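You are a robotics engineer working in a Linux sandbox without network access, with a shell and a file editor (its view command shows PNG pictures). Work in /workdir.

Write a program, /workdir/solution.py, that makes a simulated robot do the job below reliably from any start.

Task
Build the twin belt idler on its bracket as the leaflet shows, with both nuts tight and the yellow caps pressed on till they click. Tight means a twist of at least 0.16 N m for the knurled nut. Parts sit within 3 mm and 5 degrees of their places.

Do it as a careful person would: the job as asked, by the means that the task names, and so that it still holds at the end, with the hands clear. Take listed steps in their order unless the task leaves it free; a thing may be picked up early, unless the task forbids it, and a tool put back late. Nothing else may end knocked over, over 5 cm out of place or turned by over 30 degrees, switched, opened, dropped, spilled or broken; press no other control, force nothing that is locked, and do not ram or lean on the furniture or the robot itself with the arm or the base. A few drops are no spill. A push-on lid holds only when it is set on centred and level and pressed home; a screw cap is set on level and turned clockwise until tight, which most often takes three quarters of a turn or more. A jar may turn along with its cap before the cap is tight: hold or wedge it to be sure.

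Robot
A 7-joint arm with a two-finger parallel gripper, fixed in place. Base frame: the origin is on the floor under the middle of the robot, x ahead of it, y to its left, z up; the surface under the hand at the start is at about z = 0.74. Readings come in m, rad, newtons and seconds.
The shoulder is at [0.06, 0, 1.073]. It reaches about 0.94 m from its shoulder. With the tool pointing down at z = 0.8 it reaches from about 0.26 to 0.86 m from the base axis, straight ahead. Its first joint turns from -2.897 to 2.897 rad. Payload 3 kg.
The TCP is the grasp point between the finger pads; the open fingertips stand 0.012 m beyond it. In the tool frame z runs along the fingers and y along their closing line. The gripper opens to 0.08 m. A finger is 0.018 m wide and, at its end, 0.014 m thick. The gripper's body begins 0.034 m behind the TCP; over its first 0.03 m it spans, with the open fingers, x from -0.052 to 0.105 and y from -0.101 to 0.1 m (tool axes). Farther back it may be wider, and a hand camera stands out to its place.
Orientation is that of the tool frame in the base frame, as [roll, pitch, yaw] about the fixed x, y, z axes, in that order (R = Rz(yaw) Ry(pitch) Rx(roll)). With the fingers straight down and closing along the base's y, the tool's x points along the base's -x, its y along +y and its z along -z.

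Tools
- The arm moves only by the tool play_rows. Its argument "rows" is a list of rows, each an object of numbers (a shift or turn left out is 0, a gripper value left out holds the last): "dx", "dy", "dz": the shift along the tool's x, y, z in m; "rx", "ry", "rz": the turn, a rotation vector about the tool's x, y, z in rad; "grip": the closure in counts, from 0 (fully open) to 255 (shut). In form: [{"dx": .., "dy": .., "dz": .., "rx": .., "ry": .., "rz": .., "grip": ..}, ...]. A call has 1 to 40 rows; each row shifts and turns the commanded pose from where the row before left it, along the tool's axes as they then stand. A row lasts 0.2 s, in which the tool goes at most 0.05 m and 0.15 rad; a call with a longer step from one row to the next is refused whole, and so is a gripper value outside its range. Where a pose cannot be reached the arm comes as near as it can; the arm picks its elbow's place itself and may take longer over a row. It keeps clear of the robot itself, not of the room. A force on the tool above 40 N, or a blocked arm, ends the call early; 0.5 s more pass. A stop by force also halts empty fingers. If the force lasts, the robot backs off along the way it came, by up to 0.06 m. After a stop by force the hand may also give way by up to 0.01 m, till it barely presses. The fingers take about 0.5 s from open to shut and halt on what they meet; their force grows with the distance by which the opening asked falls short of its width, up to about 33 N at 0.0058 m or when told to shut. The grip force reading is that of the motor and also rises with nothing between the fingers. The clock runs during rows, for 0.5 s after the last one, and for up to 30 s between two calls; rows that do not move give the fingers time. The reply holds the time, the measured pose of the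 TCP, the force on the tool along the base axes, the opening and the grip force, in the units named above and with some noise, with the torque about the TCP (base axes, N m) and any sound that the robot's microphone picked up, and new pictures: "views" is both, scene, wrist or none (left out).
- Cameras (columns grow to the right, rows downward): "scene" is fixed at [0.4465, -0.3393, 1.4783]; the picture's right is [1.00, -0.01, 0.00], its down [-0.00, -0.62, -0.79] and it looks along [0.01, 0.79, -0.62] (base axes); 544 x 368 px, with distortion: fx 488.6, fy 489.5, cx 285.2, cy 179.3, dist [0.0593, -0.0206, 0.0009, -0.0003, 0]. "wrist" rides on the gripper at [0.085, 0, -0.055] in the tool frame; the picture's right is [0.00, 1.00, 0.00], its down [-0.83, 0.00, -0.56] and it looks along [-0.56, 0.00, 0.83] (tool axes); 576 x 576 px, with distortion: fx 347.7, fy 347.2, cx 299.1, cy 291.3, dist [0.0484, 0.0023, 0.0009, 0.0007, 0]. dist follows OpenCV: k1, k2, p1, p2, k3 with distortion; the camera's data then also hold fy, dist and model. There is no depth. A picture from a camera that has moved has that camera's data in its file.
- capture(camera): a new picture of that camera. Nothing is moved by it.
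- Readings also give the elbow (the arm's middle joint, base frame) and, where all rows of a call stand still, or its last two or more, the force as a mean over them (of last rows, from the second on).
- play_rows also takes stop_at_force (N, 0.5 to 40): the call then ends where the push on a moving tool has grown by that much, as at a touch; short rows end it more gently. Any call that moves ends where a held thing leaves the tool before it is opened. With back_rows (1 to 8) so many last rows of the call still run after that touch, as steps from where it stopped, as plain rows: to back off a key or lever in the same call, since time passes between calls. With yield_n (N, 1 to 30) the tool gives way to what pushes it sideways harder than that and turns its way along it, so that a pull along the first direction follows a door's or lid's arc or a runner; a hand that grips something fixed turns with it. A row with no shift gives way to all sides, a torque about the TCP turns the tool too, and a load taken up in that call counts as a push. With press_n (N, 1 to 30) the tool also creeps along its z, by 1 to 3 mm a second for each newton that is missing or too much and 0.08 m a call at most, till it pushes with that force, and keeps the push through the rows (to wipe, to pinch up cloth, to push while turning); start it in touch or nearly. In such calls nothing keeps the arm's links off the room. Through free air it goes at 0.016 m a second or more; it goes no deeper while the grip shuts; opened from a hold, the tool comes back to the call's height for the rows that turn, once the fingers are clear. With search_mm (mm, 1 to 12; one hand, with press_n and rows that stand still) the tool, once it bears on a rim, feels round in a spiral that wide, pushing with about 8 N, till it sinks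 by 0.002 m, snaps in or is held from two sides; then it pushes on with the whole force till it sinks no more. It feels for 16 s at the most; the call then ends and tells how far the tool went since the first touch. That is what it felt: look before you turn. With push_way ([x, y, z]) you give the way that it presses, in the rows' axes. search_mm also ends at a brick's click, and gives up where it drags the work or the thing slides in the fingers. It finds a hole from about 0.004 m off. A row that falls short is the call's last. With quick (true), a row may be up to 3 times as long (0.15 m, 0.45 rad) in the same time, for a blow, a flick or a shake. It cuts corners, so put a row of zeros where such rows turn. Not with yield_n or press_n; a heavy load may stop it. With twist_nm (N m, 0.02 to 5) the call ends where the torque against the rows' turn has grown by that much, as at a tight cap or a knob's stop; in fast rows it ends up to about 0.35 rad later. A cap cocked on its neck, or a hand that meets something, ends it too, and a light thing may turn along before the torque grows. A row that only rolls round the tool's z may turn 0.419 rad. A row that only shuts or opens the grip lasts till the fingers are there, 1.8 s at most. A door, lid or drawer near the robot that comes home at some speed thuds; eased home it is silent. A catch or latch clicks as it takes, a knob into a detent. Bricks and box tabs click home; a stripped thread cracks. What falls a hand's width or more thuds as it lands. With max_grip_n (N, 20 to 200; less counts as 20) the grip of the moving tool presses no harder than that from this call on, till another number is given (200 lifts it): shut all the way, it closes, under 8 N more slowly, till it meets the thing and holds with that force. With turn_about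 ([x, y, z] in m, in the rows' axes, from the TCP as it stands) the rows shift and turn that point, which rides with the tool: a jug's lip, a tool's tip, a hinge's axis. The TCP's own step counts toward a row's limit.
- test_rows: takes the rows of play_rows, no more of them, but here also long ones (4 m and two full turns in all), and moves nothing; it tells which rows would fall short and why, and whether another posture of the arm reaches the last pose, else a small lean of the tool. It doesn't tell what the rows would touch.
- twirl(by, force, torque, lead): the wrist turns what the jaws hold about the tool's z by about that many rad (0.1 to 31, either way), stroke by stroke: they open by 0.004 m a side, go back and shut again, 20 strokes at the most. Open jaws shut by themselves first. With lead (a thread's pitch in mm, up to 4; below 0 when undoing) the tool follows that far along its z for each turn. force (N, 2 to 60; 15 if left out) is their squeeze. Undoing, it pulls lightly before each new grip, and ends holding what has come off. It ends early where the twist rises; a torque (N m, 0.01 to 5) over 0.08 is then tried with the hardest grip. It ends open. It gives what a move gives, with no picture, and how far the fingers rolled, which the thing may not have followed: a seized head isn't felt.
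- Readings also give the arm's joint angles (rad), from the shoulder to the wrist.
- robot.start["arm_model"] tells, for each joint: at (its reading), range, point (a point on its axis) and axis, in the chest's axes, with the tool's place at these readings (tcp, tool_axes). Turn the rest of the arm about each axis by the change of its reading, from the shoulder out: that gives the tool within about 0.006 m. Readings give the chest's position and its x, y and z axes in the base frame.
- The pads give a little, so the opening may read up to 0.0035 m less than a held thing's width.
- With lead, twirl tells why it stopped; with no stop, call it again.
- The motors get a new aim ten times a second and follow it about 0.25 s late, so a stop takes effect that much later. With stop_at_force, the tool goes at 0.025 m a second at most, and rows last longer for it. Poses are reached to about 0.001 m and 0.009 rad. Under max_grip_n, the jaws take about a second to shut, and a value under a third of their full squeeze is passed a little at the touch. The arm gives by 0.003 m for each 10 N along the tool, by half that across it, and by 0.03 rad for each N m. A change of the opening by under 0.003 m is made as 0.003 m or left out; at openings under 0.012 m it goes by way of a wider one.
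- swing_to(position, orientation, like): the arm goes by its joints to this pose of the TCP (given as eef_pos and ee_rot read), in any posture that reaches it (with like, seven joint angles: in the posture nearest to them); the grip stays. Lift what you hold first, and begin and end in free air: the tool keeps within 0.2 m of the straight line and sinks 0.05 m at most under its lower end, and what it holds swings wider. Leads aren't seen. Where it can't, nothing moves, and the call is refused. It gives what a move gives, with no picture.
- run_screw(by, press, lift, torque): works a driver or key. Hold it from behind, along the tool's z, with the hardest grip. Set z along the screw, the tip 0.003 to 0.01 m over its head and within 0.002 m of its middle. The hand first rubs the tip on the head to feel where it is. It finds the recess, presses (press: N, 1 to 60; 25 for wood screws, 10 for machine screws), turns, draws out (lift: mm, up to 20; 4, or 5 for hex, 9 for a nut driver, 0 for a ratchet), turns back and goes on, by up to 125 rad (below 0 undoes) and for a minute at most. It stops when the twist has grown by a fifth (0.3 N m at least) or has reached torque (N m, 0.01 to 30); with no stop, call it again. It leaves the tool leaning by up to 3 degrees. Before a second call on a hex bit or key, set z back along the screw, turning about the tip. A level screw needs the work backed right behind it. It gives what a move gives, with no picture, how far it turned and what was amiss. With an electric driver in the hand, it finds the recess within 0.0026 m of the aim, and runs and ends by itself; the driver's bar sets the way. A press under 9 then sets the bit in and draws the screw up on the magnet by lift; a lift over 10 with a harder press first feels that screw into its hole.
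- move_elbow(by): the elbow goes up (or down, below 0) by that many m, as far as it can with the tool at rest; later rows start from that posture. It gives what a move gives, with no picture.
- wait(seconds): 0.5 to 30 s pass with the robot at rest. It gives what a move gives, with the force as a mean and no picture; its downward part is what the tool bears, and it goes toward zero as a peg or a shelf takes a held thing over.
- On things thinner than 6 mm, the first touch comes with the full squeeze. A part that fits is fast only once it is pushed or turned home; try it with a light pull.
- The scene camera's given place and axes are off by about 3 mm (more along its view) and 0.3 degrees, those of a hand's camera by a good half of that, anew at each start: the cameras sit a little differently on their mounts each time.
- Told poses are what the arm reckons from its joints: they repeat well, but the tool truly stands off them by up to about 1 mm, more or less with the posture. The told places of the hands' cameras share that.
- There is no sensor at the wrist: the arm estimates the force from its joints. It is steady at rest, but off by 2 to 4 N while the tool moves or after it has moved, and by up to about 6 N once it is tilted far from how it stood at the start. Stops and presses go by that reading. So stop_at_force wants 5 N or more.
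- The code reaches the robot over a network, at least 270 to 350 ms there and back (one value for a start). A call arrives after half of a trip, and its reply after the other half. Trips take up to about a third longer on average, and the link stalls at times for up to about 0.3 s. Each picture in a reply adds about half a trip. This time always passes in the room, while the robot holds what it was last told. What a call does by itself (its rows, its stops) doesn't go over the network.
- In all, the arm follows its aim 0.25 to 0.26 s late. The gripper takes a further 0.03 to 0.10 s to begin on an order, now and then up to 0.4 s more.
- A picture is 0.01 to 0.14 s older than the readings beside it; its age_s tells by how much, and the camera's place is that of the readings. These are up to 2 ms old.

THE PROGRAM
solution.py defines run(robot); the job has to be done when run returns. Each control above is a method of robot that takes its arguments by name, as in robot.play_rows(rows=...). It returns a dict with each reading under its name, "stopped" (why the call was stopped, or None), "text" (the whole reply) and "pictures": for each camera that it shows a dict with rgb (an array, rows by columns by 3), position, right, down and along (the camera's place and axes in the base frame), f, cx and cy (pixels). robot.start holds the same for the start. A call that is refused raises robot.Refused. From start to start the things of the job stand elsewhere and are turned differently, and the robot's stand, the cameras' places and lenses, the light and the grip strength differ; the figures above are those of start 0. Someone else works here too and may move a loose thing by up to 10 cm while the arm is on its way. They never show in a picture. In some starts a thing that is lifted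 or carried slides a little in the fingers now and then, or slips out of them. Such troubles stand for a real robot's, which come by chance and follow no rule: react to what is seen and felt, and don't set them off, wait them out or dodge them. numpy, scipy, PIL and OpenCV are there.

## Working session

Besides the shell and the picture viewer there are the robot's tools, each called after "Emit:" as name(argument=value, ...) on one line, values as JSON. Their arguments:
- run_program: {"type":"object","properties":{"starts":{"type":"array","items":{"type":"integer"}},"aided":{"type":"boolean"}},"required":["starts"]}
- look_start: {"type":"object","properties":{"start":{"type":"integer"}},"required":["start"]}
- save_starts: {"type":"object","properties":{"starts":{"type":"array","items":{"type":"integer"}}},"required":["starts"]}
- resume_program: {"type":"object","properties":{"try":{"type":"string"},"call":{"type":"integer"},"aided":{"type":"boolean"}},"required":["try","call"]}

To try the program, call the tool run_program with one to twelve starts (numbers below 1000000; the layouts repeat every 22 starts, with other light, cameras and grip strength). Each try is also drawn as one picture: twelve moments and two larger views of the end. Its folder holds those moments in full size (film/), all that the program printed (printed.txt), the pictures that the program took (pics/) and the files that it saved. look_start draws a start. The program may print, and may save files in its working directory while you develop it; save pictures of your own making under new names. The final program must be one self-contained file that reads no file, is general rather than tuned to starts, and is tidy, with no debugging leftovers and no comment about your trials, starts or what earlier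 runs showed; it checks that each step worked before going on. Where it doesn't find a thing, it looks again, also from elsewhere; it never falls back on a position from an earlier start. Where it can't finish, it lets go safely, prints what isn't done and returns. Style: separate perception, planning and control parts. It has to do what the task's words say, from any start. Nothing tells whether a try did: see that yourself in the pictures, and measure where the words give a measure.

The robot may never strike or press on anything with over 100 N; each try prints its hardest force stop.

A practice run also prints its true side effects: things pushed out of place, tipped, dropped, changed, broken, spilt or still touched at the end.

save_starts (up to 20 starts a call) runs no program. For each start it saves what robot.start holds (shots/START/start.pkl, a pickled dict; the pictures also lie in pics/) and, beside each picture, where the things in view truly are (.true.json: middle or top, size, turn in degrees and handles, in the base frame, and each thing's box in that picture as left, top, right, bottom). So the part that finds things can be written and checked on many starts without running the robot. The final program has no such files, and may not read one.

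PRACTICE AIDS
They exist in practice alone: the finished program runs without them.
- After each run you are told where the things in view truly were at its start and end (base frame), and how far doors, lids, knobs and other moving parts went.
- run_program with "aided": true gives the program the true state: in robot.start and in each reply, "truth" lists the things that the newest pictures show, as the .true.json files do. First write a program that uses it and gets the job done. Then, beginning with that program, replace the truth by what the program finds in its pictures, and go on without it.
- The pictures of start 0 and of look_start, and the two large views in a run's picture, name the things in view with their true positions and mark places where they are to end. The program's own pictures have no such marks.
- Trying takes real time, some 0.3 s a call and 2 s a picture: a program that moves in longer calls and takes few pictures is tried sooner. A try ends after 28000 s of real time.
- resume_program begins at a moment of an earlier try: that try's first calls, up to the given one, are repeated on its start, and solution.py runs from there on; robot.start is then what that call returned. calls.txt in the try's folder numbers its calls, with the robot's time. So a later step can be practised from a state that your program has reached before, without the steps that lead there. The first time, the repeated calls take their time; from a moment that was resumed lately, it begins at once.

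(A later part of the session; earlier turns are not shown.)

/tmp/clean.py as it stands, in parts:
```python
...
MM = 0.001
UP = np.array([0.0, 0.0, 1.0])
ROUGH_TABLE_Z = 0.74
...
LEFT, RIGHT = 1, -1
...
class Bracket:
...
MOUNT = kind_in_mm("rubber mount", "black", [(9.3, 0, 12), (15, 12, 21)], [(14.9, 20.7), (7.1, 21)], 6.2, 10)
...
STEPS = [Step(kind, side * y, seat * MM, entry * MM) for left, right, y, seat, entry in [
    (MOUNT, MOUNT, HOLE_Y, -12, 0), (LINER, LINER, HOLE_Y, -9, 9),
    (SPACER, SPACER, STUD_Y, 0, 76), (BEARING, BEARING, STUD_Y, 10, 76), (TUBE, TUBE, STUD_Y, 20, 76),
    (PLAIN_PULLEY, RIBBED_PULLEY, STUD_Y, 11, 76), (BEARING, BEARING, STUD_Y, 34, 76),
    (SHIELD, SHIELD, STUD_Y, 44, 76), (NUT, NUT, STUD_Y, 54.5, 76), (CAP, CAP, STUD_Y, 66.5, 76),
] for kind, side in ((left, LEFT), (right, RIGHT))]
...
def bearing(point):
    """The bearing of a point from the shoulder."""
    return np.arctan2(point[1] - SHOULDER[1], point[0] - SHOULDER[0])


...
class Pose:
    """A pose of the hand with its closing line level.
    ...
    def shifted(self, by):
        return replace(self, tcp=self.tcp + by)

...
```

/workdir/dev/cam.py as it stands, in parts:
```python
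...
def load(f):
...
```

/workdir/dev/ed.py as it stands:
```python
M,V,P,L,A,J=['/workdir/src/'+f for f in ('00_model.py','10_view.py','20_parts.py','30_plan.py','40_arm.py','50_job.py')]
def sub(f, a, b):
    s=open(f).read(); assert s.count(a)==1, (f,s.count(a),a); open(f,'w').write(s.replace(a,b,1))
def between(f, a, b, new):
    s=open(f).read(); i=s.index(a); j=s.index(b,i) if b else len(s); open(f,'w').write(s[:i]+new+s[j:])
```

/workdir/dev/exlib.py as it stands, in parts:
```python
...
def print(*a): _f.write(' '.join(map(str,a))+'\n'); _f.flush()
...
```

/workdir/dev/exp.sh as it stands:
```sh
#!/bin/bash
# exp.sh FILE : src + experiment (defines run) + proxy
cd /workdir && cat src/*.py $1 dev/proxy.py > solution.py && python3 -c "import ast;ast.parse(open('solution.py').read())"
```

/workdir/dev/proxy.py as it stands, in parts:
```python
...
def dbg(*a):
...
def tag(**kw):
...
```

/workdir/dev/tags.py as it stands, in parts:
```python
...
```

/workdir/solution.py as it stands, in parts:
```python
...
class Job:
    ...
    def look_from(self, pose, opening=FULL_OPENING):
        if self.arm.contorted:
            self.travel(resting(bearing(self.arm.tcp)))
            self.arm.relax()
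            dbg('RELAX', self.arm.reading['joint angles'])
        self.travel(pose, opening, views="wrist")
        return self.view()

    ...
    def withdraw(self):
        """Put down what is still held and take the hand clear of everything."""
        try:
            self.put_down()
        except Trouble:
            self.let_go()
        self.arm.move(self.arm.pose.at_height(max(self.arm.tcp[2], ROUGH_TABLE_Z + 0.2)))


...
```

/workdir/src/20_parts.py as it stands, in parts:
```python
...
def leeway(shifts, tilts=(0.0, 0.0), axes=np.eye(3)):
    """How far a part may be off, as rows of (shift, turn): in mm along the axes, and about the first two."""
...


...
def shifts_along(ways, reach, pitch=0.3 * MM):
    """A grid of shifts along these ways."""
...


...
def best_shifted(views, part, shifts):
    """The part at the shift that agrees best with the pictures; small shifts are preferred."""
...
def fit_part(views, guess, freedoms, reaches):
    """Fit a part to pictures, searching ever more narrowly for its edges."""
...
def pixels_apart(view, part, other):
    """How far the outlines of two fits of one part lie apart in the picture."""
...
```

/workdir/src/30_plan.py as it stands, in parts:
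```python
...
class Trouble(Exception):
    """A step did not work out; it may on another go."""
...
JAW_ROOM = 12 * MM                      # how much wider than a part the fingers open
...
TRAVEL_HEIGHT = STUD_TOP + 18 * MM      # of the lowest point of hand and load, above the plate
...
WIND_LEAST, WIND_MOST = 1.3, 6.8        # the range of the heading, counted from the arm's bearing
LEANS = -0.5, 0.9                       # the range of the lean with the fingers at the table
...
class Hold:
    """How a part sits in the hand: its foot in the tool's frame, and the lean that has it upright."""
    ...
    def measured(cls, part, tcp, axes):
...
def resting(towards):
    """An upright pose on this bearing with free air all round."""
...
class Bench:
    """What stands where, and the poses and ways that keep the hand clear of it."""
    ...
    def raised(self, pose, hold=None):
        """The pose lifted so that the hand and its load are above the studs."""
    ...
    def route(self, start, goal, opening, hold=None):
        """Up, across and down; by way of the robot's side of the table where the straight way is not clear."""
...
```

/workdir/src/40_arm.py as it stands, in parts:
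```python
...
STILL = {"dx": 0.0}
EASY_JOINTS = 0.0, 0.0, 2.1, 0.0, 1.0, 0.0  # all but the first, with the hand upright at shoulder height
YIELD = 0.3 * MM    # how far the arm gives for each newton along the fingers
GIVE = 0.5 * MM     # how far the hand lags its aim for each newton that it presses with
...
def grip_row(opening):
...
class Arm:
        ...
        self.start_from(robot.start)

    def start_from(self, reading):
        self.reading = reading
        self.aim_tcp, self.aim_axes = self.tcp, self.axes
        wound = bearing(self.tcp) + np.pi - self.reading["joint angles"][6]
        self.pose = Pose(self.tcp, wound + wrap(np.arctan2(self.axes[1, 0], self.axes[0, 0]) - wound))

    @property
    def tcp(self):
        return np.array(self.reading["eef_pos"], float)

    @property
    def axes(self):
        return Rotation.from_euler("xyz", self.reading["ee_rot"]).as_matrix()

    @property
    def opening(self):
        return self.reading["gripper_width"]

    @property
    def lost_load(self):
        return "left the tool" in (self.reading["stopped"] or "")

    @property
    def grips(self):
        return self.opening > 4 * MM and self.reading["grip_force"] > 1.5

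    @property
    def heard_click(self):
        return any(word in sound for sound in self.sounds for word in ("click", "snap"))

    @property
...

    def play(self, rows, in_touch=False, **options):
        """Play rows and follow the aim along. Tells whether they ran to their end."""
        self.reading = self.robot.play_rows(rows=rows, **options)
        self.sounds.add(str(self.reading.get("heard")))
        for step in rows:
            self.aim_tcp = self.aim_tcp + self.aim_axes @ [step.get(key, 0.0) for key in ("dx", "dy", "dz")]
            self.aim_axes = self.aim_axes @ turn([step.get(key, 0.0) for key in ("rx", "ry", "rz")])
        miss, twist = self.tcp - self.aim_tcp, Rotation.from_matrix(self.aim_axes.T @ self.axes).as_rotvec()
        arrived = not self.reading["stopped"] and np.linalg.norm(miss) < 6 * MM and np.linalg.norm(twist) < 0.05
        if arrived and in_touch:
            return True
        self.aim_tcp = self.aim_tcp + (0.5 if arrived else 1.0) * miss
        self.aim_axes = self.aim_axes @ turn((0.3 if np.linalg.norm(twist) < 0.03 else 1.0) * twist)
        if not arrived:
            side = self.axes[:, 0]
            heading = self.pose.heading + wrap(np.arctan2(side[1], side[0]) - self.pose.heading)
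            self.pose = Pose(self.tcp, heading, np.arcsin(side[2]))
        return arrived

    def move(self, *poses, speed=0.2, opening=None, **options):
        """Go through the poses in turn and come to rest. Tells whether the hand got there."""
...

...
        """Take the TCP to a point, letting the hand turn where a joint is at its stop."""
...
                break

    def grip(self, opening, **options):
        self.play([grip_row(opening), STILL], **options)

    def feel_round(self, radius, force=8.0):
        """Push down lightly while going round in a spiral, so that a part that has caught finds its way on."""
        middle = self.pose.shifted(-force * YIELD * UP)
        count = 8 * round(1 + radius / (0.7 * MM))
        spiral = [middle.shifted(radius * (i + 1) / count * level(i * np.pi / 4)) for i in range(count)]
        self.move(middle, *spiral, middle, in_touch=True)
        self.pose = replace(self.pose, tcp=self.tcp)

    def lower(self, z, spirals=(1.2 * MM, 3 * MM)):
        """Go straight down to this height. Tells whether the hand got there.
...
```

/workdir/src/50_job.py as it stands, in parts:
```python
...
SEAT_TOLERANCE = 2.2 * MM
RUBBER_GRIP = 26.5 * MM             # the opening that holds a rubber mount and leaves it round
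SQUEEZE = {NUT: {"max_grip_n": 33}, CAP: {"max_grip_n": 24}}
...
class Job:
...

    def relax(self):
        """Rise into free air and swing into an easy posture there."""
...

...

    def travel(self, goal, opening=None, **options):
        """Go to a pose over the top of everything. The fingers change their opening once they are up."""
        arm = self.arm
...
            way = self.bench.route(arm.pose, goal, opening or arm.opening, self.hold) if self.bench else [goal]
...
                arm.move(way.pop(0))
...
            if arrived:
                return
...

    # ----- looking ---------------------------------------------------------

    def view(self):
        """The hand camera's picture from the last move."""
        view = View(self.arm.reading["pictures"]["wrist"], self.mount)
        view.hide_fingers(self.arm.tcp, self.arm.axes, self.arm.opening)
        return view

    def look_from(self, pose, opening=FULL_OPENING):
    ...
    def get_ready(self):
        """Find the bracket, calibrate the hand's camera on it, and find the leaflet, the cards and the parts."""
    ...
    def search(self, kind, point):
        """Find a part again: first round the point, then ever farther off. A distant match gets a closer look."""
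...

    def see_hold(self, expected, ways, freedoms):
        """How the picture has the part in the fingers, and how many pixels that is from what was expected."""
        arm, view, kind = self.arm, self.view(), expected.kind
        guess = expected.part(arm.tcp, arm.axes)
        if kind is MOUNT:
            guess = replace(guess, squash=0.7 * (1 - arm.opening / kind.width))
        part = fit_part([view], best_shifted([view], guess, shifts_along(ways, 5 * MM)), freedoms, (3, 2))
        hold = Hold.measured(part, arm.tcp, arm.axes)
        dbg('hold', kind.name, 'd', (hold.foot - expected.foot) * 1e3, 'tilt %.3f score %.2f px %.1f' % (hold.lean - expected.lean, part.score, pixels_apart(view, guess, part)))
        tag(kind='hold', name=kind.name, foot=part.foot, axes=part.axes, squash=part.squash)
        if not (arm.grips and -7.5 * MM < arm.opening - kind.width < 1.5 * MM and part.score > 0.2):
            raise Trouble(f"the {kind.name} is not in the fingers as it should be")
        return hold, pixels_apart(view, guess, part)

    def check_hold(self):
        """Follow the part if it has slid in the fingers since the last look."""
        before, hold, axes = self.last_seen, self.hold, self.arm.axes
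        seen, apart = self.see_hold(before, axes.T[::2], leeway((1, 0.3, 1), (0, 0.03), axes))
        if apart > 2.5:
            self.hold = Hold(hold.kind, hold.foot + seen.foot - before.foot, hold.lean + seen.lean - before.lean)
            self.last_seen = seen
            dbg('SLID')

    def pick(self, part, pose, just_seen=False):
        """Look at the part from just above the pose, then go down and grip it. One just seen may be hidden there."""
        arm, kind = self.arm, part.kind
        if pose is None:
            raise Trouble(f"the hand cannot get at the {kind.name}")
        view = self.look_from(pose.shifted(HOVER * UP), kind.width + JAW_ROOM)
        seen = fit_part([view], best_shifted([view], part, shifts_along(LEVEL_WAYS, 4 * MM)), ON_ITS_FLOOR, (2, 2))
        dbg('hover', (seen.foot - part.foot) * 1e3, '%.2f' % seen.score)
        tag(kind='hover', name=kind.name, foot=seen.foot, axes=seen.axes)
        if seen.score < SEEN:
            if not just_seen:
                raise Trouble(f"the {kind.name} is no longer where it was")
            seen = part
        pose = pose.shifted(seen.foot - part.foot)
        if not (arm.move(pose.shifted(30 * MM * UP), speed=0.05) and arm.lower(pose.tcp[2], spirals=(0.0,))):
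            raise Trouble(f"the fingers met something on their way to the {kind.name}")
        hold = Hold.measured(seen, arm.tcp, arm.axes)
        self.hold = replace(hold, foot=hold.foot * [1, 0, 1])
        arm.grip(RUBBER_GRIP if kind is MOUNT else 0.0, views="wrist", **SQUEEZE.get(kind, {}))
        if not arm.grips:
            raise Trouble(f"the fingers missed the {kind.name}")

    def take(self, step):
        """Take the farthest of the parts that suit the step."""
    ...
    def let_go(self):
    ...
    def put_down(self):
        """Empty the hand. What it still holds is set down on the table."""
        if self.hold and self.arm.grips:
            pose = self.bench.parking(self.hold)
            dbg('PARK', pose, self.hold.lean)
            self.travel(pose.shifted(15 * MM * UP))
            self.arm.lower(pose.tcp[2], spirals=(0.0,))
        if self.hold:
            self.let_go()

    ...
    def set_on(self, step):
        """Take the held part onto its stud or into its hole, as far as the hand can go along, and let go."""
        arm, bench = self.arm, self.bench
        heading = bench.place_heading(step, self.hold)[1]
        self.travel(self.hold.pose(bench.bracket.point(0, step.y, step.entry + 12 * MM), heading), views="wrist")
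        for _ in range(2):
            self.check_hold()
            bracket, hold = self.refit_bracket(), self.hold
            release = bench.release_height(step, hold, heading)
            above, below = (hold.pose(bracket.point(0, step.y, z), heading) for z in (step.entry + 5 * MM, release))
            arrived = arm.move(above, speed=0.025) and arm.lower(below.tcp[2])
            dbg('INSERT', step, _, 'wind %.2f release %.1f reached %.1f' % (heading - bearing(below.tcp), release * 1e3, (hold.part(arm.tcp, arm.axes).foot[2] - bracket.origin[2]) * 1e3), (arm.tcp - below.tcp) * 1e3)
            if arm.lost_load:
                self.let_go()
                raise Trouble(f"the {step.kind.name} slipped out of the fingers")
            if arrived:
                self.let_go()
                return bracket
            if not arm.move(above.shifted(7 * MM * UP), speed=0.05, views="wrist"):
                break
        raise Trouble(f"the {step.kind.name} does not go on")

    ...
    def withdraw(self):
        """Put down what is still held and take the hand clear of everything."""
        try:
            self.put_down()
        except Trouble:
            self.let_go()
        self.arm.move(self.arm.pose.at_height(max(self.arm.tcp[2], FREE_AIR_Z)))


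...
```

```bash
cd /workdir/dev && python3 - <<'E'
from ed import *
between(A,"    @property\n    def contorted","    def play(self","""    @property
    def contorted(self):
        \"\"\"Whether the upper arm or the forearm has rolled so far that joints may run into their stops.\"\"\"
        joints = self.reading["joint angles"]
        return abs(joints[2]) > 1.1 or abs(joints[4]) > 1.8

    def swing(self, pose):
        \"\"\"Go by the joints to an upright pose in free air, and into the posture that has the elbow on top.\"\"\"
        angles = Rotation.from_matrix(pose.axes).as_euler("xyz")
        with suppress(self.robot.Refused):
            self.start_from(self.robot.swing_to(position=pose.tcp.tolist(), orientation=angles.tolist(),
                                                like=[float(bearing(pose.tcp)), *EASY_JOINTS]))

""")
sub(A,"""    def grip(self, opening, **options):
""","""    def drag(self, tcp):
        \"\"\"Take the TCP to a point, letting the hand turn where a joint is at its stop.\"\"\"
        for _ in range(8):
            if self.move(replace(self.pose, tcp=tcp)) or self.reading["stopped"]:
                break

    def grip(self, opening, **options):
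""")
between(J,"    def travel(self","    # ----- looking","""    def relax(self):
        \"\"\"Rise into free air and swing into an easy posture there.\"\"\"
        arm, rest = self.arm, resting(bearing(self.arm.tcp))
        for pose in (self.bench.raised(arm.pose, self.hold) if self.bench else arm.pose, rest):
            arm.drag(pose.tcp)
            self.check_way()
        if arm.tcp[2] > FREE_AIR_Z:
            arm.swing(rest)
            self.check_way()
        dbg('RELAX', arm.reading['joint angles'])

    def check_way(self):
        if self.hold and (self.arm.lost_load or not self.arm.grips):
            raise Trouble(f"the {self.hold.kind.name} slipped out of the fingers")
        if self.arm.reading["stopped"]:
            raise Trouble(f"the arm was stopped ({self.arm.reading['stopped']})")

    def travel(self, goal, opening=None, **options):
        \"\"\"Go to a pose over the top of everything. The fingers change their opening once they are up.\"\"\"
        arm = self.arm
        for fell_short in (False, True):
            if fell_short or arm.contorted:
                self.relax()
            way = self.bench.route(arm.pose, goal, opening or arm.opening, self.hold) if self.bench else [goal]
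            if opening is not None and len(way) > 1 and way[0].tcp[2] > arm.tcp[2] + 5 * MM:
                arm.move(way.pop(0))
            arrived = arm.move(*way, opening=opening, **options)
            self.check_way()
            if arrived:
                return
        raise Trouble("the arm does not get there")

""")
sub(J,"""        if self.arm.contorted:
            self.travel(resting(bearing(self.arm.tcp)))
            self.arm.relax()
            dbg('RELAX', self.arm.reading['joint angles'])
""","")
sub(J,"max(self.arm.tcp[2], ROUGH_TABLE_Z + 0.2)","max(self.arm.tcp[2], FREE_AIR_Z)")
sub(L,"WIND_LEAST, WIND_MOST = 1.3","FREE_AIR_Z = ROUGH_TABLE_Z + 0.2\nWIND_LEAST, WIND_MOST = 1.3")
E
cd ..; for s in 200 207; do grep -B12 -A8 -m1 "^TROUBLE" runs/026_start$s/log.txt | cut -c1-190; echo; done
```

```text
  #32 t101/119 4  [0.5543, 0.4939, 0.7975] F [0.3, 1.1, -3.3] T 0.14 q7 -2.777 w 0.0248 25.0 
  #33 t103/121 6 {'stop_at_force': 8} [0.5542, 0.4938, 0.787] F [1.9, 1.2, -3.3] T 0.11 q7 -2.756 w 0.0248 25.3 ['stopped in row 5: the force on the tool changed by as much as was asked; the
lower 6.8 []
  #34 t109/131 28  [0.5545, 0.4947, 0.787] F [-0.3, 0.7, 1.6] T -0.01 q7 -2.747 w 0.0248 24.9 
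  #35 t111/134 4 {'stop_at_force': 8} [0.5543, 0.4949, 0.787] F [1.5, 2.7, -4.0] T 0.05 q7 -2.74 w 0.0248 25.6 ['stopped in row 4: the force on the tool changed by as much as was asked; the 
lower 6.8 [0.003]
  #36 t120/149 40 {'views': 'none'} [0.5537, 0.4949, 0.7869] F [3.9, 2.2, 1.5] T -0.15 q7 -2.71 w 0.0248 25.6 
  #37 t122/153 6  [0.5544, 0.4939, 0.787] F [-1.8, -1.4, 2.9] T -0.08 q7 -2.723 w 0.0248 25.1 
  #38 t123/155 4 {'stop_at_force': 8} [0.5544, 0.4935, 0.787] F [0.3, 1.7, -2.1] T -0.09 q7 -2.712 w 0.0248 24.6 ['stopped in row 4: the force on the tool changed by as much as was asked; th
lower 6.8 []
INSERT right rubber mount 1 wind 6.58 release -12.0 reached -5.3 [-0.1004 -0.1405  6.7706]
  #39 t125/158 4 {'views': 'wrist'} [0.5545, 0.4935, 0.8046] F [1.2, 2.2, -3.4] T 0.02 q7 -2.752 w 0.0248 25.3 
TROUBLE the rubber mount does not go on
PARK Pose(tcp=array([0.331 , 0.4932, 0.7703]), heading=np.float64(7.051608122885924), lean=np.float64(0.5860128824384283)) 0.5860128824384283
  #40 t129/162 14  [0.3316, 0.4942, 0.7835] F [1.6, 1.8, -2.6] T 0.08 q7 -1.707 w 0.0248 25.0 
  #41 t131/165 6 {'stop_at_force': 8} [0.3307, 0.4933, 0.7697] F [0.8, 2.0, -1.7] T 0.07 q7 -1.707 w 0.0248 24.8 
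lower -0.6 []
  #42 t132/166 2  [0.3308, 0.4933, 0.7697] F [0.8, 2.1, -1.6] T 0.1 q7 -1.707 w 0.0418 0.1 
  #43 t134/167 5  [0.3307, 0.493, 0.871] F [1.2, 3.4, -4.4] T -0.14 q7 -1.716 w 0.0418 0.0 
  #44 t140/169 27 {'views': 'wrist'} [0.3394, 0.386, 0.9398] F [0.7, 0.6, -2.1] T 0.02 q7 -0.115 w 0.0798 0.0 
  #45 t142/171 4 {'views': 'wrist'} [0.2961, 0.4305, 0.9] F [1.7, -0.1, -2.3] T 0.01 q7 -0.119 w 0.0798 0.0 

lower -0.1 []
INSERT right liner 0 wind 6.58 release -4.0 reached -4.1 [ 0.2419 -0.2535 -0.0962]
  #48 t147/145 2  [0.7385, -0.0448, 0.7879] F [-0.7, 0.3, 1.3] T 0.05 q7 -2.896 w 0.0341 0.1 
  #49 t149/147 7 {'views': 'wrist'} [0.7385, -0.045, 0.8712] F [-0.8, -0.6, 1.6] T 0.25 q7 -2.927 w 0.0341 0.1 
SEAT right liner [ 0.0704 -0.4367 -0.9002] 0.98
TAKE left spacer [0.6119 0.4546 0.7479]
  #50 t156/151 27 {'views': 'wrist'} [0.6113, 0.4548, 0.8137] F [-1.1, -0.7, 2.3] T -0.01 q7 -0.065 w 0.0369 0.0 
hover [ 0.1796 -0.5808 -0.0679] 0.80
  #51 t158/153 5  [0.6121, 0.454, 0.7932] F [-0.7, 0.1, -0.2] T 0.06 q7 -0.066 w 0.0369 0.0 
  #52 t161/154 9 {'stop_at_force': 8} [0.6122, 0.4546, 0.7626] F [0.5, -0.5, 0.4] T 0.13 q7 -0.066 w 0.0369 0.0 
lower 0.3 []
  #53 t162/155 2 {'views': 'wrist'} [0.6122, 0.4546, 0.7627] F [0.5, -0.5, 0.4] T 0.14 q7 -0.066 w 0.0 29.5 
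TROUBLE the fingers missed the spacer
  #54 t164/156 2  [0.6122, 0.4546, 0.7627] F [0.5, -0.6, 0.4] T 0.14 q7 -0.066 w 0.0359 0.0 
  #55 t166/157 5  [0.612, 0.4539, 0.8681] F [-0.5, 0.7, 0.5] T 0.01 q7 -0.066 w 0.0359 0.1 
  #56 t168/159 6 {'views': 'wrist'} [0.5808, 0.3505, 0.9397] F [0.3, -0.2, -0.1] T 0.17 q7 -0.155 w 0.0801 0.0 
  #57 t170/161 4 {'views': 'wrist'} [0.5566, 0.4081, 0.8998] F [-0.5, -1.5, 0.6] T -0.02 q7 -0.056 w 0.0801 0.0 
  #58 t172/162 4 {'views': 'wrist'} [0.5046, 0.4434, 0.9403] F [1.7, -0.1, 1.5] T 0.04 q7 0.058 w 0.0801 0.0 
ROUND spacer [0.6121 0.454  0.74  ] (array([0.6019, 0.4251, 0.7537]), 'tilt 0.00 score 0.87')
TAKE left spacer [0.6019 0.4251 0.748 ]
  #59 t184/179 10 {'views': 'wrist'} [0.6018, 0.4247, 0.8124] F [-1.0, -0.8, 1.6] T 0.16 q7 -0.717 w 0.0364 0.0 
```

```bash
cd /workdir; grep -v "^  #" runs/026_start200/log.txt | sed -n '3,34p' | cut -c1-150; python3 dev/tags.py 026_start200 hover,hold mount 5 240; grep -h "^lower.*\[0" runs/026_*/log.txt | wc -l; for s in runs/026_*; do echo -n "$s: "; grep "^lower\|^INSERT" $s/log.txt | awk '/^lower/{if($2>1.5)n++} /^INSERT/{if(n>0)printf "%s %s %s(%d) ", $2,$3,$4,n; n=0}'; echo; done
```

```text
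TAKE left rubber mount [0.1887 0.8311 0.748 ]
hover [0.8044 0.1969 0.1695] 0.84
lower 0.6 []
hold rubber mount d [-0.0637  0.2575  0.2806] tilt -0.000 score 0.55 px 1.1
hold rubber mount d [-1.5766  0.023   1.2295] tilt -0.010 score 0.68 px 0.8
refit [ 0.9254 -0.3556  0.0318] -0.0017 0.89
lower 0.0 []
INSERT left rubber mount 0 wind 5.68 release -9.0 reached -9.0 [-0.1021 -0.2175  0.0079]
SEAT left rubber mount [-0.0081 -0.2078  1.3382] 0.91
TAKE right rubber mount [0.2765 0.8111 0.748 ]
hover [0.7878 0.2956 0.18  ] 0.83
lower 0.4 []
hold rubber mount d [1.1029 0.0709 0.6554] tilt 0.000 score 0.54 px 4.3
hold rubber mount d [-4.6154  0.1027  2.2376] tilt -0.018 score 0.74 px 4.3
SLID
refit [0.9619 0.2982 0.7154] 0.0008 0.91
lower 7.2 []
lower 7.0 [0.003]
lower 6.6 []
INSERT right rubber mount 0 wind 6.58 release -12.0 reached -5.5 [ 1.0599 -1.6324  6.561 ]
hold rubber mount d [ 0.6388 -0.1107  0.3621] tilt -0.041 score 0.77 px 0.8
refit [0.6861 0.2696 0.4058] 0.0029 0.82
lower 6.8 []
lower 6.8 [0.003]
lower 6.8 []
INSERT right rubber mount 1 wind 6.58 release -12.0 reached -5.3 [-0.1004 -0.1405  6.7706]
TROUBLE the rubber mount does not go on
PARK Pose(tcp=array([0.331 , 0.4932, 0.7703]), heading=np.float64(7.051608122885924), lean=np.float64(0.5860128824384283)) 0.5860128824384283
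lower -0.6 []
ROUND rubber mount [0.331  0.4932 0.74  ] (array([0.3313, 0.4946, 0.751 ]), 'tilt 0.00 score 0.87')
TAKE right rubber mount [0.3313 0.4946 0.74  ]
hover [1.     0.209  0.3005] 0.90
9
runs/026_start200: right rubber mount(3) right rubber mount(3) 
runs/026_start201: right liner 0(1) 
runs/026_start202: 
runs/026_start203: 
runs/026_start204: right rubber mount(2) 
runs/026_start205: right rubber mount(3) left liner 0(1) 
runs/026_start206: 
runs/026_start207: left rubber mount(1) 
runs/026_start208: 
runs/026_start209: right bearing 0(1) 
runs/026_start210: 
runs/026_start211: 
```

View /workdir/pics/a.png

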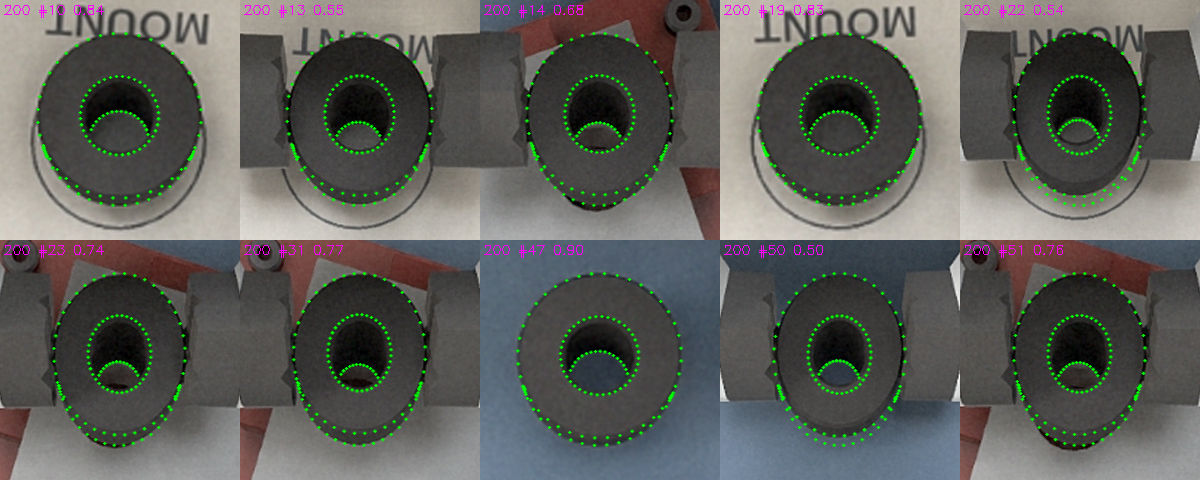

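```bash
cd /workdir; python3 - <<'E'
import glob,re
for f in sorted(glob.glob('runs/02[26]_*/log.txt')):
    T=open(f).read().split('\n'); out=[]
    for i,l in enumerate(T):
        if l.startswith('hold rubber') and ' 2 {' in T[i-1]:
            w=lambda l:re.search(r' w ([\d.]+) ([\d.]+)',l).groups()
            nxt=[x for x in T[i+1:i+5] if x.startswith('hold rubber')]
            out.append('%.1f>%.1f %sN%s px%s/%s'%(float(w(T[i-3])[0])*1e3,float(w(T[i-1])[0])*1e3,w(T[i-1])[1],' LEFT' if 'left the' in T[i-1] else '',l.split('px')[1],nxt[0].split('px ')[1] if nxt else '-'))
    print(f[9:17],' | '.join(out))
E
python3 - <<'E'
import pickle
L=pickle.load(open('/workdir/runs/026_start200/log.pkl','rb'))
for i in (12,13,21,22): print(i,L[i]['clock'],L[i]['kw'] if i in(13,22) else '',L[i]['stopped'])
E
```

```text
12 45.4  None
13 46.9 {'rows': [{'grip': 171}, {'dx': 0.0}], 'views': 'wrist'} None
21 66.9  None
22 68.6 {'rows': [{'grip': 171}, {'dx': 0.0}], 'views': 'wrist'} stopped in row 2: the held thing left the tool; the commanded pose is now the measured oneTraceback (most recent call last):
  File "<stdin>", line 8, in <module>
  File "<stdin>", line 6, in <lambda>
AttributeError: 'NoneType' object has no attribute 'groups'
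```

```bash
cd /workdir; cat > dev/mg.py <<'E'
import glob,re,sys
for f in sorted(glob.glob('runs/%s/log.txt'%sys.argv[1])):
    T=open(f).read().split('\n'); out=[]
    for i,l in enumerate(T):
        if l.startswith('hold rubber') and T[i-2].startswith('lower'):
            w=lambda l:re.search(r' w (-?[\d.]+) (-?[\d.]+)',l).groups()
            nxt=[x for x in T[i+1:i+5] if x.startswith('hold rubber')]
            out.append('%.1f>%.1f %sN%s px%s/%s'%(float(w(T[i-3])[0])*1e3,float(w(T[i-1])[0])*1e3,w(T[i-1])[1],' LEFT' if 'left the' in T[i-1] else '',l.split('px')[1],nxt[0].split('px ')[1] if nxt else '-'))
    print(f[5:17],' | '.join(out))
E
python3 dev/mg.py '02[26]_*'
```

```text
022_start117 
022_start119 
022_start121 
022_start122 
022_start123 
022_start124 
026_start200 42.0>27.5 5.2N px 1.1/0.8 | 41.5>24.8 24.9N LEFT px 4.3/4.3 | 41.8>24.8 24.8N LEFT px 2.0/2.0
026_start201 42.0>27.6 4.5N px 2.2/1.9 | 41.6>28.0 4.0N px 1.1/1.7
026_start202 42.0>27.3 5.5N px 2.7/2.2 | 42.3>27.4 4.9N px 1.2/1.2
026_start203 42.0>27.4 4.7N px 1.3/0.6 | 42.4>27.6 4.3N px 2.0/2.3
026_start204 42.0>27.4 4.8N px 1.6/1.1 | 42.5>27.7 3.6N px 3.2/- | 41.7>24.5 24.4N LEFT px 2.3/2.6
026_start205 41.9>24.3 32.2N LEFT px 1.5/2.1 | 42.3>26.1 10.0N LEFT px 2.5/5.1
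026_start206 42.0>27.4 4.9N px 0.8/1.2 | 42.3>27.4 4.7N px 0.9/1.4
026_start207 42.1>27.3 5.3N px 3.0/3.5 | 42.1>27.3 4.6N px 3.0/1.7
026_start208 42.0>27.6 4.1N px 1.1/1.2 | 41.5>27.1 4.1N LEFT px 0.5/1.5
026_start209 42.2>27.4 5.5N px 1.1/0.7 | 42.2>27.4 5.0N px 0.2/1.9
026_start210 42.1>27.8 3.3N px 0.7/1.5 | 41.6>27.8 3.7N px 1.9/1.6
026_start211 41.9>27.5 4.0N px 0.2/1.3 | 41.6>27.5 4.9N px 0.9/2.7
```

```bash
cd /workdir; cat > dev/e8.py <<'E'
def run(robot):
    job=Job(robot); job.get_ready(); arm=job.arm
    job.take(STEPS[0]); out={}
    G=grip_row(RUBBER_GRIP)
    for i in range(14):
        for name,rows in (('one',[G]),('two',[G,STILL])):
            arm.grip(.042); arm.move(arm.pose.shifted(.003*UP)); arm.lower(arm.pose.tcp[2]-.003)
            arm.play(rows); s='%.1f/%.0f%s'%(arm.opening*1e3,arm.reading['grip_force'],'L' if arm.lost_load else '')
            if arm.lost_load or name=='one':
                arm.play([G] if arm.lost_load else [STILL]); s+='>%.1f/%.0f%s'%(arm.opening*1e3,arm.reading['grip_force'],'L' if arm.lost_load else '')
            out.setdefault(name,[]).append(s)
    for k in out: dbg('RES',k,' '.join(out[k]))
    job.let_go(); job.withdraw()
E
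dev/exp.sh dev/e8.py
```

```text
(no output)
```

Emit:
run_program(starts=[200,205], aided=true)

```text
start 200: the program ran to its end; ended at 250 s after 155 calls; force stops 0; side effects: none; picture: runs/027_start200/film.png
truly, at the start (base frame, m): spacer ring middle [0.116, 0.685, 0.753], turned -13.0 degrees; ball bearing middle [0.126, 0.764, 0.753], turned -13.0 degrees; ball bearing middle [0.247, 0.737, 0.753], turned -13.0 degrees; distance tube middle [0.233, 0.658, 0.755], turned -13.0 degrees; plain pulley middle [0.724, 0.422, 0.764], turned -64.0 degrees; dust shield middle [0.651, 0.386, 0.753], turned -64.0 degrees; rubber mount middle [0.19, 0.832, 0.758], turned -13.0 degrees; mount liner middle [0.809, 0.274, 0.761], turned -64.0 degrees; spacer ring middle [0.174, 0.671, 0.753], turned -13.0 degrees; ball bearing middle [0.186, 0.751, 0.753], turned -13.0 degrees; ball bearing middle [0.307, 0.723, 0.753], turned -13.0 degrees; distance tube middle [0.286, 0.646, 0.755], turned -13.0 degrees; ribbed pulley middle [0.764, 0.341, 0.764], turned -64.0 degrees; dust shield middle [0.688, 0.31, 0.753], turned -64.0 degrees; rubber mount middle [0.278, 0.812, 0.758], turned -13.0 degrees; mount liner middle [0.755, 0.248, 0.761], turned -64.0 degrees
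truly, at the end (base frame, m): spacer ring middle [0.115, 0.685, 0.753], turned -13.0 degrees; ball bearing middle [0.125, 0.765, 0.753], turned -13.0 degrees; ball bearing middle [0.246, 0.737, 0.753], turned -13.0 degrees; distance tube middle [0.233, 0.658, 0.755], turned -13.0 degrees; plain pulley middle [0.724, 0.422, 0.764], turned -64.0 degrees; dust shield middle [0.651, 0.386, 0.753], turned -64.0 degrees; rubber mount middle [0.191, 0.832, 0.758], turned -17.0 degrees; mount liner middle [0.809, 0.274, 0.761], turned -64.0 degrees; spacer ring middle [0.174, 0.672, 0.753], turned -13.0 degrees; ball bearing middle [0.186, 0.751, 0.753], turned -13.0 degrees; ball bearing middle [0.307, 0.724, 0.753], turned -13.0 degrees; distance tube middle [0.286, 0.646, 0.755], turned -13.0 degrees; ribbed pulley middle [0.764, 0.341, 0.764], turned -64.0 degrees; dust shield middle [0.688, 0.31, 0.753], turned -64.0 degrees; rubber mount middle [0.277, 0.812, 0.758], turned -13.0 degrees; mount liner middle [0.755, 0.248, 0.761], turned -64.0 degrees

start 205: the program ran to its end; ended at 248 s after 152 calls; force stops 0; side effects: none; picture: runs/027_start205/film.png
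truly, at the start (base frame, m): spacer ring middle [0.104, 0.745, 0.753], turned -36.0 degrees; ball bearing middle [0.144, 0.815, 0.753], turned -36.0 degrees; ball bearing middle [0.245, 0.742, 0.753], turned -36.0 degrees; distance tube middle [0.201, 0.675, 0.755], turned -36.0 degrees; plain pulley middle [0.675, 0.389, 0.764], turned -42.0 degrees; dust shield middle [0.62, 0.328, 0.753], turned -42.0 degrees; rubber mount middle [0.23, 0.851, 0.758], turned -36.0 degrees; mount liner middle [0.81, 0.285, 0.761], turned -42.0 degrees; spacer ring middle [0.153, 0.71, 0.753], turned -36.0 degrees; ball bearing middle [0.195, 0.778, 0.753], turned -36.0 degrees; ball bearing middle [0.295, 0.706, 0.753], turned -36.0 degrees; distance tube middle [0.246, 0.643, 0.755], turned -36.0 degrees; ribbed pulley middle [0.742, 0.329, 0.764], turned -42.0 degrees; dust shield middle [0.684, 0.271, 0.753], turned -42.0 degrees; rubber mount middle [0.303, 0.798, 0.758], turned -36.0 degrees; mount liner middle [0.77, 0.24, 0.761], turned -42.0 degrees
truly, at the end (base frame, m): spacer ring middle [0.104, 0.746, 0.753], turned -36.0 degrees; ball bearing middle [0.145, 0.815, 0.753], turned -36.0 degrees; ball bearing middle [0.245, 0.742, 0.753], turned -36.0 degrees; distance tube middle [0.201, 0.675, 0.755], turned -36.0 degrees; plain pulley middle [0.675, 0.389, 0.764], turned -42.0 degrees; dust shield middle [0.62, 0.328, 0.753], turned -42.0 degrees; rubber mount middle [0.23, 0.853, 0.758], turned -34.0 degrees; mount liner middle [0.81, 0.285, 0.761], turned -42.0 degrees; spacer ring middle [0.153, 0.71, 0.753], turned -36.0 degrees; ball bearing middle [0.195, 0.779, 0.753], turned -36.0 degrees; ball bearing middle [0.295, 0.706, 0.753], turned -36.0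 degrees; distance tube middle [0.246, 0.643, 0.755], turned -36.0 degrees; ribbed pulley middle [0.742, 0.329, 0.764], turned -42.0 degrees; dust shield middle [0.684, 0.271, 0.753], turned -42.0 degrees; rubber mount middle [0.304, 0.799, 0.758], turned -36.0 degrees; mount liner middle [0.77, 0.24, 0.761], turned -42.0 degrees
```

```bash
cd /workdir; grep -h "^RES" runs/027_*/log.txt
```

```text
RES one 24.8/25L>24.8/25 27.5/1L>27.0/6L 24.5/25L>24.5/25 27.0/7>24.5/25L 24.5/25L>24.5/25 24.5/24L>24.5/25 24.5/24L>24.5/25 24.5/24L>24.5/25 24.5/25L>24.5/25 24.5/24L>24.5/25 24.5/25L>24.5/24 24.5/24L>24.5/24 24.5/24L>24.5/24 24.5/24L>24.5/25
RES two 24.8/25L>24.5/25 24.5/25L>24.5/25 24.8/24L>24.5/25 24.5/25L>24.5/25 27.2/0L>27.5/4 27.2/4L>27.5/5 24.5/24L>24.5/25 24.5/25L>24.5/24 24.5/25L>24.5/24 24.5/25L>24.5/25 24.5/24L>24.5/25 24.5/24L>24.5/24 24.5/25L>24.5/24 24.5/25L>24.5/24
RES one 24.5/32L>24.5/33 24.3/32L>24.3/32 26.6/0L>24.3/31L 26.8/7>26.8/8 24.1/32L>24.1/32 26.8/6>26.8/7 24.1/32L>24.1/32 24.1/32L>24.1/31 24.1/32L>24.1/31 24.1/31L>24.1/32 24.1/31L>23.9/32 23.9/32L>23.9/32 23.9/32L>23.9/31 26.8/7>26.8/6
RES two 24.7/34L>24.7/33 24.1/32L>24.1/32 24.1/32L>24.1/32 24.1/32L>24.1/32 24.1/32L>24.1/33 26.3/9L>26.3/9 26.6/7 24.1/32L>24.1/32 24.1/32L>24.1/31 24.1/31L>24.1/32 26.6/7 26.8/6 24.1/31L>24.1/31 23.9/32L>23.9/31
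```

```bash
cd /workdir; cat > dev/e8.py <<'E'
def run(robot):
    job=Job(robot); job.get_ready(); arm=job.arm
    job.take(STEPS[0]); out={}
    g=lambda w:grip_row(w*MM)
    st=lambda:'%.1f/%.0f%s'%(arm.opening*1e3,arm.reading['grip_force'],'L' if arm.lost_load else '')
    for i in range(6):
        for name,calls in (('27.3',[[g(27.3),STILL]]),('28',[[g(28),STILL]]),('30.5-26.5',[[g(30.5),STILL],[g(26.5),STILL]]),('29.8-26.5',[[g(29.8),STILL],[g(26.5),STILL]]),
                           ('0-27',[[g(0),STILL],[g(27),STILL]]),('26.5-26.9',[[g(26.5),STILL],[g(26.9),STILL]])):
            arm.grip(.042); arm.move(arm.pose.shifted(.003*UP)); arm.lower(arm.pose.tcp[2]-.003); s=[]
            for rows in calls+[[STILL]*4]:
                arm.play(rows); s.append(st())
            out.setdefault(name,[]).append('>'.join(s))
    for k in out: dbg('RES',k,' '.join(out[k]))
    job.let_go(); job.withdraw()
E
dev/exp.sh dev/e8.py
```

```text
(no output)
```

Emit:
run_program(starts=[200,205], aided=true)

```text
start 200: the program ran to its end; ended at 359 s after 219 calls; force stops 0; side effects: none; picture: runs/028_start200/film.png
truly, at the start (base frame, m): spacer ring middle [0.116, 0.685, 0.753], turned -13.0 degrees; ball bearing middle [0.126, 0.764, 0.753], turned -13.0 degrees; ball bearing middle [0.247, 0.737, 0.753], turned -13.0 degrees; distance tube middle [0.233, 0.658, 0.755], turned -13.0 degrees; plain pulley middle [0.724, 0.422, 0.764], turned -64.0 degrees; dust shield middle [0.651, 0.386, 0.753], turned -64.0 degrees; rubber mount middle [0.19, 0.832, 0.758], turned -13.0 degrees; mount liner middle [0.809, 0.274, 0.761], turned -64.0 degrees; spacer ring middle [0.174, 0.671, 0.753], turned -13.0 degrees; ball bearing middle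 [0.186, 0.751, 0.753], turned -13.0 degrees; ball bearing middle [0.307, 0.723, 0.753], turned -13.0 degrees; distance tube middle [0.286, 0.646, 0.755], turned -13.0 degrees; ribbed pulley middle [0.764, 0.341, 0.764], turned -64.0 degrees; dust shield middle [0.688, 0.31, 0.753], turned -64.0 degrees; rubber mount middle [0.278, 0.812, 0.758], turned -13.0 degrees; mount liner middle [0.755, 0.248, 0.761], turned -64.0 degrees
truly, at the end (base frame, m): spacer ring middle [0.116, 0.685, 0.753], turned -13.0 degrees; ball bearing middle [0.126, 0.765, 0.753], turned -13.0 degrees; ball bearing middle [0.247, 0.737, 0.753], turned -13.0 degrees; distance tube middle [0.233, 0.658, 0.755], turned -13.0 degrees; plain pulley middle [0.724, 0.422, 0.764], turned -64.0 degrees; dust shield middle [0.651, 0.386, 0.753], turned -64.0 degrees; rubber mount middle [0.191, 0.831, 0.758], turned -14.0 degrees; mount liner middle [0.809, 0.274, 0.761], turned -64.0 degrees; spacer ring middle [0.174, 0.671, 0.753], turned -13.0 degrees; ball bearing middle [0.186, 0.751, 0.753], turned -13.0 degrees; ball bearing middle [0.307, 0.723, 0.753], turned -13.0 degrees; distance tube middle [0.287, 0.646, 0.755], turned -13.0 degrees; ribbed pulley middle [0.764, 0.341, 0.764], turned -64.0 degrees; dust shield middle [0.688, 0.31, 0.753], turned -64.0 degrees; rubber mount middle [0.278, 0.812, 0.758], turned -13.0 degrees; mount liner middle [0.755, 0.248, 0.761], turned -64.0 degrees

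start 205: the program ran to its end; ended at 363 s after 219 calls; force stops 0; side effects: none; picture: runs/028_start205/film.png
truly, at the start (base frame, m): spacer ring middle [0.104, 0.745, 0.753], turned -36.0 degrees; ball bearing middle [0.144, 0.815, 0.753], turned -36.0 degrees; ball bearing middle [0.245, 0.742, 0.753], turned -36.0 degrees; distance tube middle [0.201, 0.675, 0.755], turned -36.0 degrees; plain pulley middle [0.675, 0.389, 0.764], turned -42.0 degrees; dust shield middle [0.62, 0.328, 0.753], turned -42.0 degrees; rubber mount middle [0.23, 0.851, 0.758], turned -36.0 degrees; mount liner middle [0.81, 0.285, 0.761], turned -42.0 degrees; spacer ring middle [0.153, 0.71, 0.753], turned -36.0 degrees; ball bearing middle [0.195, 0.778, 0.753], turned -36.0 degrees; ball bearing middle [0.295, 0.706, 0.753], turned -36.0 degrees; distance tube middle [0.246, 0.643, 0.755], turned -36.0 degrees; ribbed pulley middle [0.742, 0.329, 0.764], turned -42.0 degrees; dust shield middle [0.684, 0.271, 0.753], turned -42.0 degrees; rubber mount middle [0.303, 0.798, 0.758], turned -36.0 degrees; mount liner middle [0.77, 0.24, 0.761], turned -42.0 degrees
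truly, at the end (base frame, m): spacer ring middle [0.104, 0.745, 0.753], turned -36.0 degrees; ball bearing middle [0.144, 0.815, 0.753], turned -36.0 degrees; ball bearing middle [0.245, 0.742, 0.753], turned -36.0 degrees; distance tube middle [0.201, 0.675, 0.755], turned -36.0 degrees; plain pulley middle [0.675, 0.389, 0.764], turned -42.0 degrees; dust shield middle [0.62, 0.328, 0.753], turned -42.0 degrees; rubber mount middle [0.231, 0.852, 0.758], turned -34.0 degrees; mount liner middle [0.81, 0.285, 0.761], turned -42.0 degrees; spacer ring middle [0.152, 0.71, 0.753], turned -36.0 degrees; ball bearing middle [0.195, 0.779, 0.753], turned -36.0 degrees; ball bearing middle [0.295, 0.706, 0.753], turned -36.0 degrees; distance tube middle [0.246, 0.643, 0.755], turned -36.0 degrees; ribbed pulley middle [0.742, 0.329, 0.764], turned -42.0 degrees; dust shield middle [0.684, 0.271, 0.753], turned -42.0 degrees; rubber mount middle [0.303, 0.799, 0.758], turned -36.0 degrees; mount liner middle [0.77, 0.24, 0.761], turned -42.0 degrees
```

```bash
cd /workdir; grep -h "^RES" runs/028_*/log.txt
```

```text
RES 27.3 27.5/5>27.5/4 28.0/4>28.0/3 24.8/22L>24.8/22 27.5/4L>27.5/5 27.5/5>27.5/5 27.5/4>27.5/4
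RES 28 28.5/2>28.5/2 27.8/1L>28.3/2 28.5/2>28.5/2 28.3/0L>28.5/2 28.3/2>28.3/2 28.3/2>28.3/2
RES 30.5-26.5 30.5/0>24.8/24L>24.8/25 30.2/0>24.8/25L>24.8/24 30.5/0>24.5/24L>24.5/25 30.5/0>24.5/25L>24.5/25 30.2/0>25.0/25>24.5/24L 30.2/0>24.5/25L>24.5/25
RES 29.8-26.5 30.0/1>24.8/25L>24.8/26 29.7/0>24.5/26L>24.5/26 29.7/1>24.5/25L>24.5/25 29.7/1>24.5/25L>24.5/25 29.7/0>24.5/25L>24.5/25 29.7/0>24.5/25L>24.5/25
RES 0-27 24.5/31>27.5/6>27.5/6 24.3/32>27.5/0>30.7/0L 24.3/31>24.8/24>24.8/23 24.3/31>24.8/23>24.8/24 24.3/31>27.5/1>27.5/4 24.3/30>24.8/23>24.8/22
RES 26.5-26.9 24.8/26L>27.8/3>27.8/4 27.5/4>27.5/4>27.5/5 25.7/3L>27.5/5>27.5/5 24.8/25L>27.5/4>27.5/4 27.2/4L>24.8/23>24.8/22 27.5/4>27.8/4>27.8/4
RES 27.3 24.5/30L>27.9/4 27.4/5L>27.4/5 27.2/6L>27.2/5 27.2/6L>27.2/5 27.4/5L>27.4/6 27.7/4>27.7/4
RES 28 27.4/4L>27.4/5 27.5/4>27.5/4 27.4/5>27.4/5 27.4/5L>27.4/5 27.5/4L>27.5/5 27.4/5>27.4/4
RES 30.5-26.5 30.2/0>24.3/32L>24.3/32 30.4/0>26.8/6>26.8/6 30.4/0>26.3/10L>26.3/9 30.2/0>24.3/32L>24.1/32 30.4/0>26.3/9L>26.3/9 30.4/0>24.1/33L>24.1/33
RES 29.8-26.5 30.2/0>24.1/32L>24.1/32 29.9/0>26.3/9L>26.3/10 30.2/0>24.3/32L>24.3/32 30.2/0>26.6/7>26.6/7 30.2/0>24.1/32L>24.1/32 30.2/0>26.8/7>26.8/7
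RES 0-27 23.9/42>24.5/30>24.5/30 23.9/41>27.0/7>27.4/0 23.9/42>26.5/8>26.6/9 23.9/42>27.9/5>27.7/4 23.9/42>27.5/9>24.3/30 23.9/42>26.5/8>26.5/8
RES 26.5-26.9 24.3/32L>24.3/30>24.3/30 24.3/32L>26.6/8>26.5/8 26.3/10L>26.3/9>26.3/10 24.1/32L>27.2/5>27.4/0 26.8/6>26.8/6>26.8/7 26.3/10L>26.3/10>26.3/9
```

```bash
cd /workdir/dev && python3 - <<'E'
from ed import *
sub(A,"""    @property
    def grips(self):
        return self.opening > 4 * MM and self.reading["grip_force"] > 1.5

""","")
sub(A,"""    def feel_round(self""","""    def grips(self):
        \"\"\"Whether the fingers hold something. On rubber their force flickers, so a low reading is taken again.\"\"\"
        if self.reading["grip_force"] < HOLDING_FORCE:
            self.play([STILL] * 3, views="wrist")
        return self.opening > 4 * MM and self.reading["grip_force"] >= HOLDING_FORCE

    def feel_round(self""")
sub(A,"""YIELD = 0.3 * MM ""","""HOLDING_FORCE = 1.0
YIELD = 0.3 * MM """)
sub(J,"RUBBER_GRIP = 26.5 * MM ","RUBBER_GRIP = 27.6 * MM ")
between(J,"    def check_way(self):","    def travel(self","""    def check_way(self):
        \"\"\"Make sure that the last move met nothing and lost nothing.\"\"\"
        if self.arm.reading["stopped"] and not self.arm.lost_load:
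            raise Trouble(f"the arm was {self.arm.reading['stopped']}")
        if self.hold and not self.arm.grips():
            raise Trouble(f"the {self.hold.kind.name} slipped out of the fingers")

""")
between(J,"    def see_hold(self","    def pick(self","""    def see_hold(self, expected, ways, freedoms):
        \"\"\"How the picture has the part in the fingers, and by how many pixels that is news.\"\"\"
        arm, kind = self.arm, expected.kind
        if not (arm.grips() and -7.5 * MM < arm.opening - kind.width < 1.5 * MM):
            raise Trouble(f"the fingers have no proper hold of the {kind.name}")
        view, guess = self.view(), expected.part(arm.tcp, arm.axes)
        if kind is MOUNT:
            guess = replace(guess, squash=0.7 * (1 - arm.opening / kind.width))
        part = fit_part([view], best_shifted([view], guess, shifts_along(ways, 5 * MM)), freedoms, (3, 2))
        apart = min(pixels_apart(view, part, known) for known in (guess, self.hold.part(arm.tcp, arm.axes)))
        dbg('hold', kind.name, 'd', ((part.foot - guess.foot) @ arm.axes) * 1e3, 'score %.2f px %.1f' % (part.score, apart))
        tag(kind='hold', name=kind.name, foot=part.foot, axes=part.axes, squash=part.squash)
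        if part.score < 0.2:
            raise Trouble(f"the {kind.name} does not show in the fingers as it should")
        return Hold.measured(part, arm.tcp, arm.axes), apart

    def check_hold(self):
        \"\"\"Follow the part if it has slid in the fingers since the last look.\"\"\"
        before, hold, axes = self.last_seen, self.hold, self.arm.axes
        seen, apart = self.see_hold(before, axes.T[::2], leeway((1, 0.3, 1), (0, 0.03), axes))
        if apart > 2.5:
            self.hold = Hold(hold.kind, hold.foot + seen.foot - before.foot, hold.lean + seen.lean - before.lean)
            self.last_seen = seen
            dbg('SLID')

    def close_on(self, kind):
        \"\"\"Grip a part. A rubber mount is gripped anew if the fingers have squashed it.\"\"\"
        arm = self.arm
        arm.grip(RUBBER_GRIP if kind is MOUNT else 0.0, views="wrist", **SQUEEZE.get(kind, {}))
        for _ in range(3):
            if kind is MOUNT and arm.grips() and arm.opening < RUBBER_GRIP - 1.5 * MM:
                arm.grip(kind.width + JAW_ROOM)
                arm.grip(RUBBER_GRIP, views="wrist")
        if not arm.grips():
            raise Trouble(f"the fingers missed the {kind.name}")

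""")
sub(J,"""        arm.grip(RUBBER_GRIP if kind is MOUNT else 0.0, views="wrist", **SQUEEZE.get(kind, {}))
        if not arm.grips:
            raise Trouble(f"the fingers missed the {kind.name}")
""","""        self.close_on(kind)
""")
sub(J,"if self.hold and self.arm.grips:","if self.hold and self.arm.grips():")
sub(J,"""            if arm.lost_load:
                self.let_go()
                raise Trouble(f"the {step.kind.name} slipped out of the fingers")
""","""            if not arm.grips():
                raise Trouble(f"the {step.kind.name} slipped out of the fingers")
""")
E
cd ..; grep -n "grips\|lost_load" src/*.py; cat > dev/e7.py <<'E'
def run(robot):
    job=Job(robot); arm=job.arm
    side=arm.axes[:,0]; h=np.arctan2(side[1],side[0]); arm.pose=Pose(arm.tcp,h+2*np.pi,np.arcsin(side[2]))
    job.bench=Bench(Bracket(np.array([.488,.559,.762]),np.pi/4),None)
    p=np.array([.81,.327,.83])
    job.look_from(Pose(p,bearing(p)+2*np.pi,.6))
    print(arm.reading['joint angles'])
E
dev/exp.sh dev/e7.py
```

```text
src/40_arm.py:49:    def lost_load(self):
src/40_arm.py:113:    def grips(self):
src/40_arm.py:136:            if self.lost_load or self.tcp[2] < z + 1.5 * MM:
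src/40_arm.py:137:                return not self.lost_load
src/40_arm.py:144:            if self.lost_load:
src/50_job.py:42:        if self.arm.reading["stopped"] and not self.arm.lost_load:
src/50_job.py:44:        if self.hold and not self.arm.grips():
src/50_job.py:174:        if not (arm.grips() and -7.5 * MM < arm.opening - kind.width < 1.5 * MM):
src/50_job.py:201:            if kind is MOUNT and arm.grips() and arm.opening < RUBBER_GRIP - 1.5 * MM:
src/50_job.py:204:        if not arm.grips():
src/50_job.py:247:        if self.hold and self.arm.grips():
src/50_job.py:283:            if not arm.grips():
```

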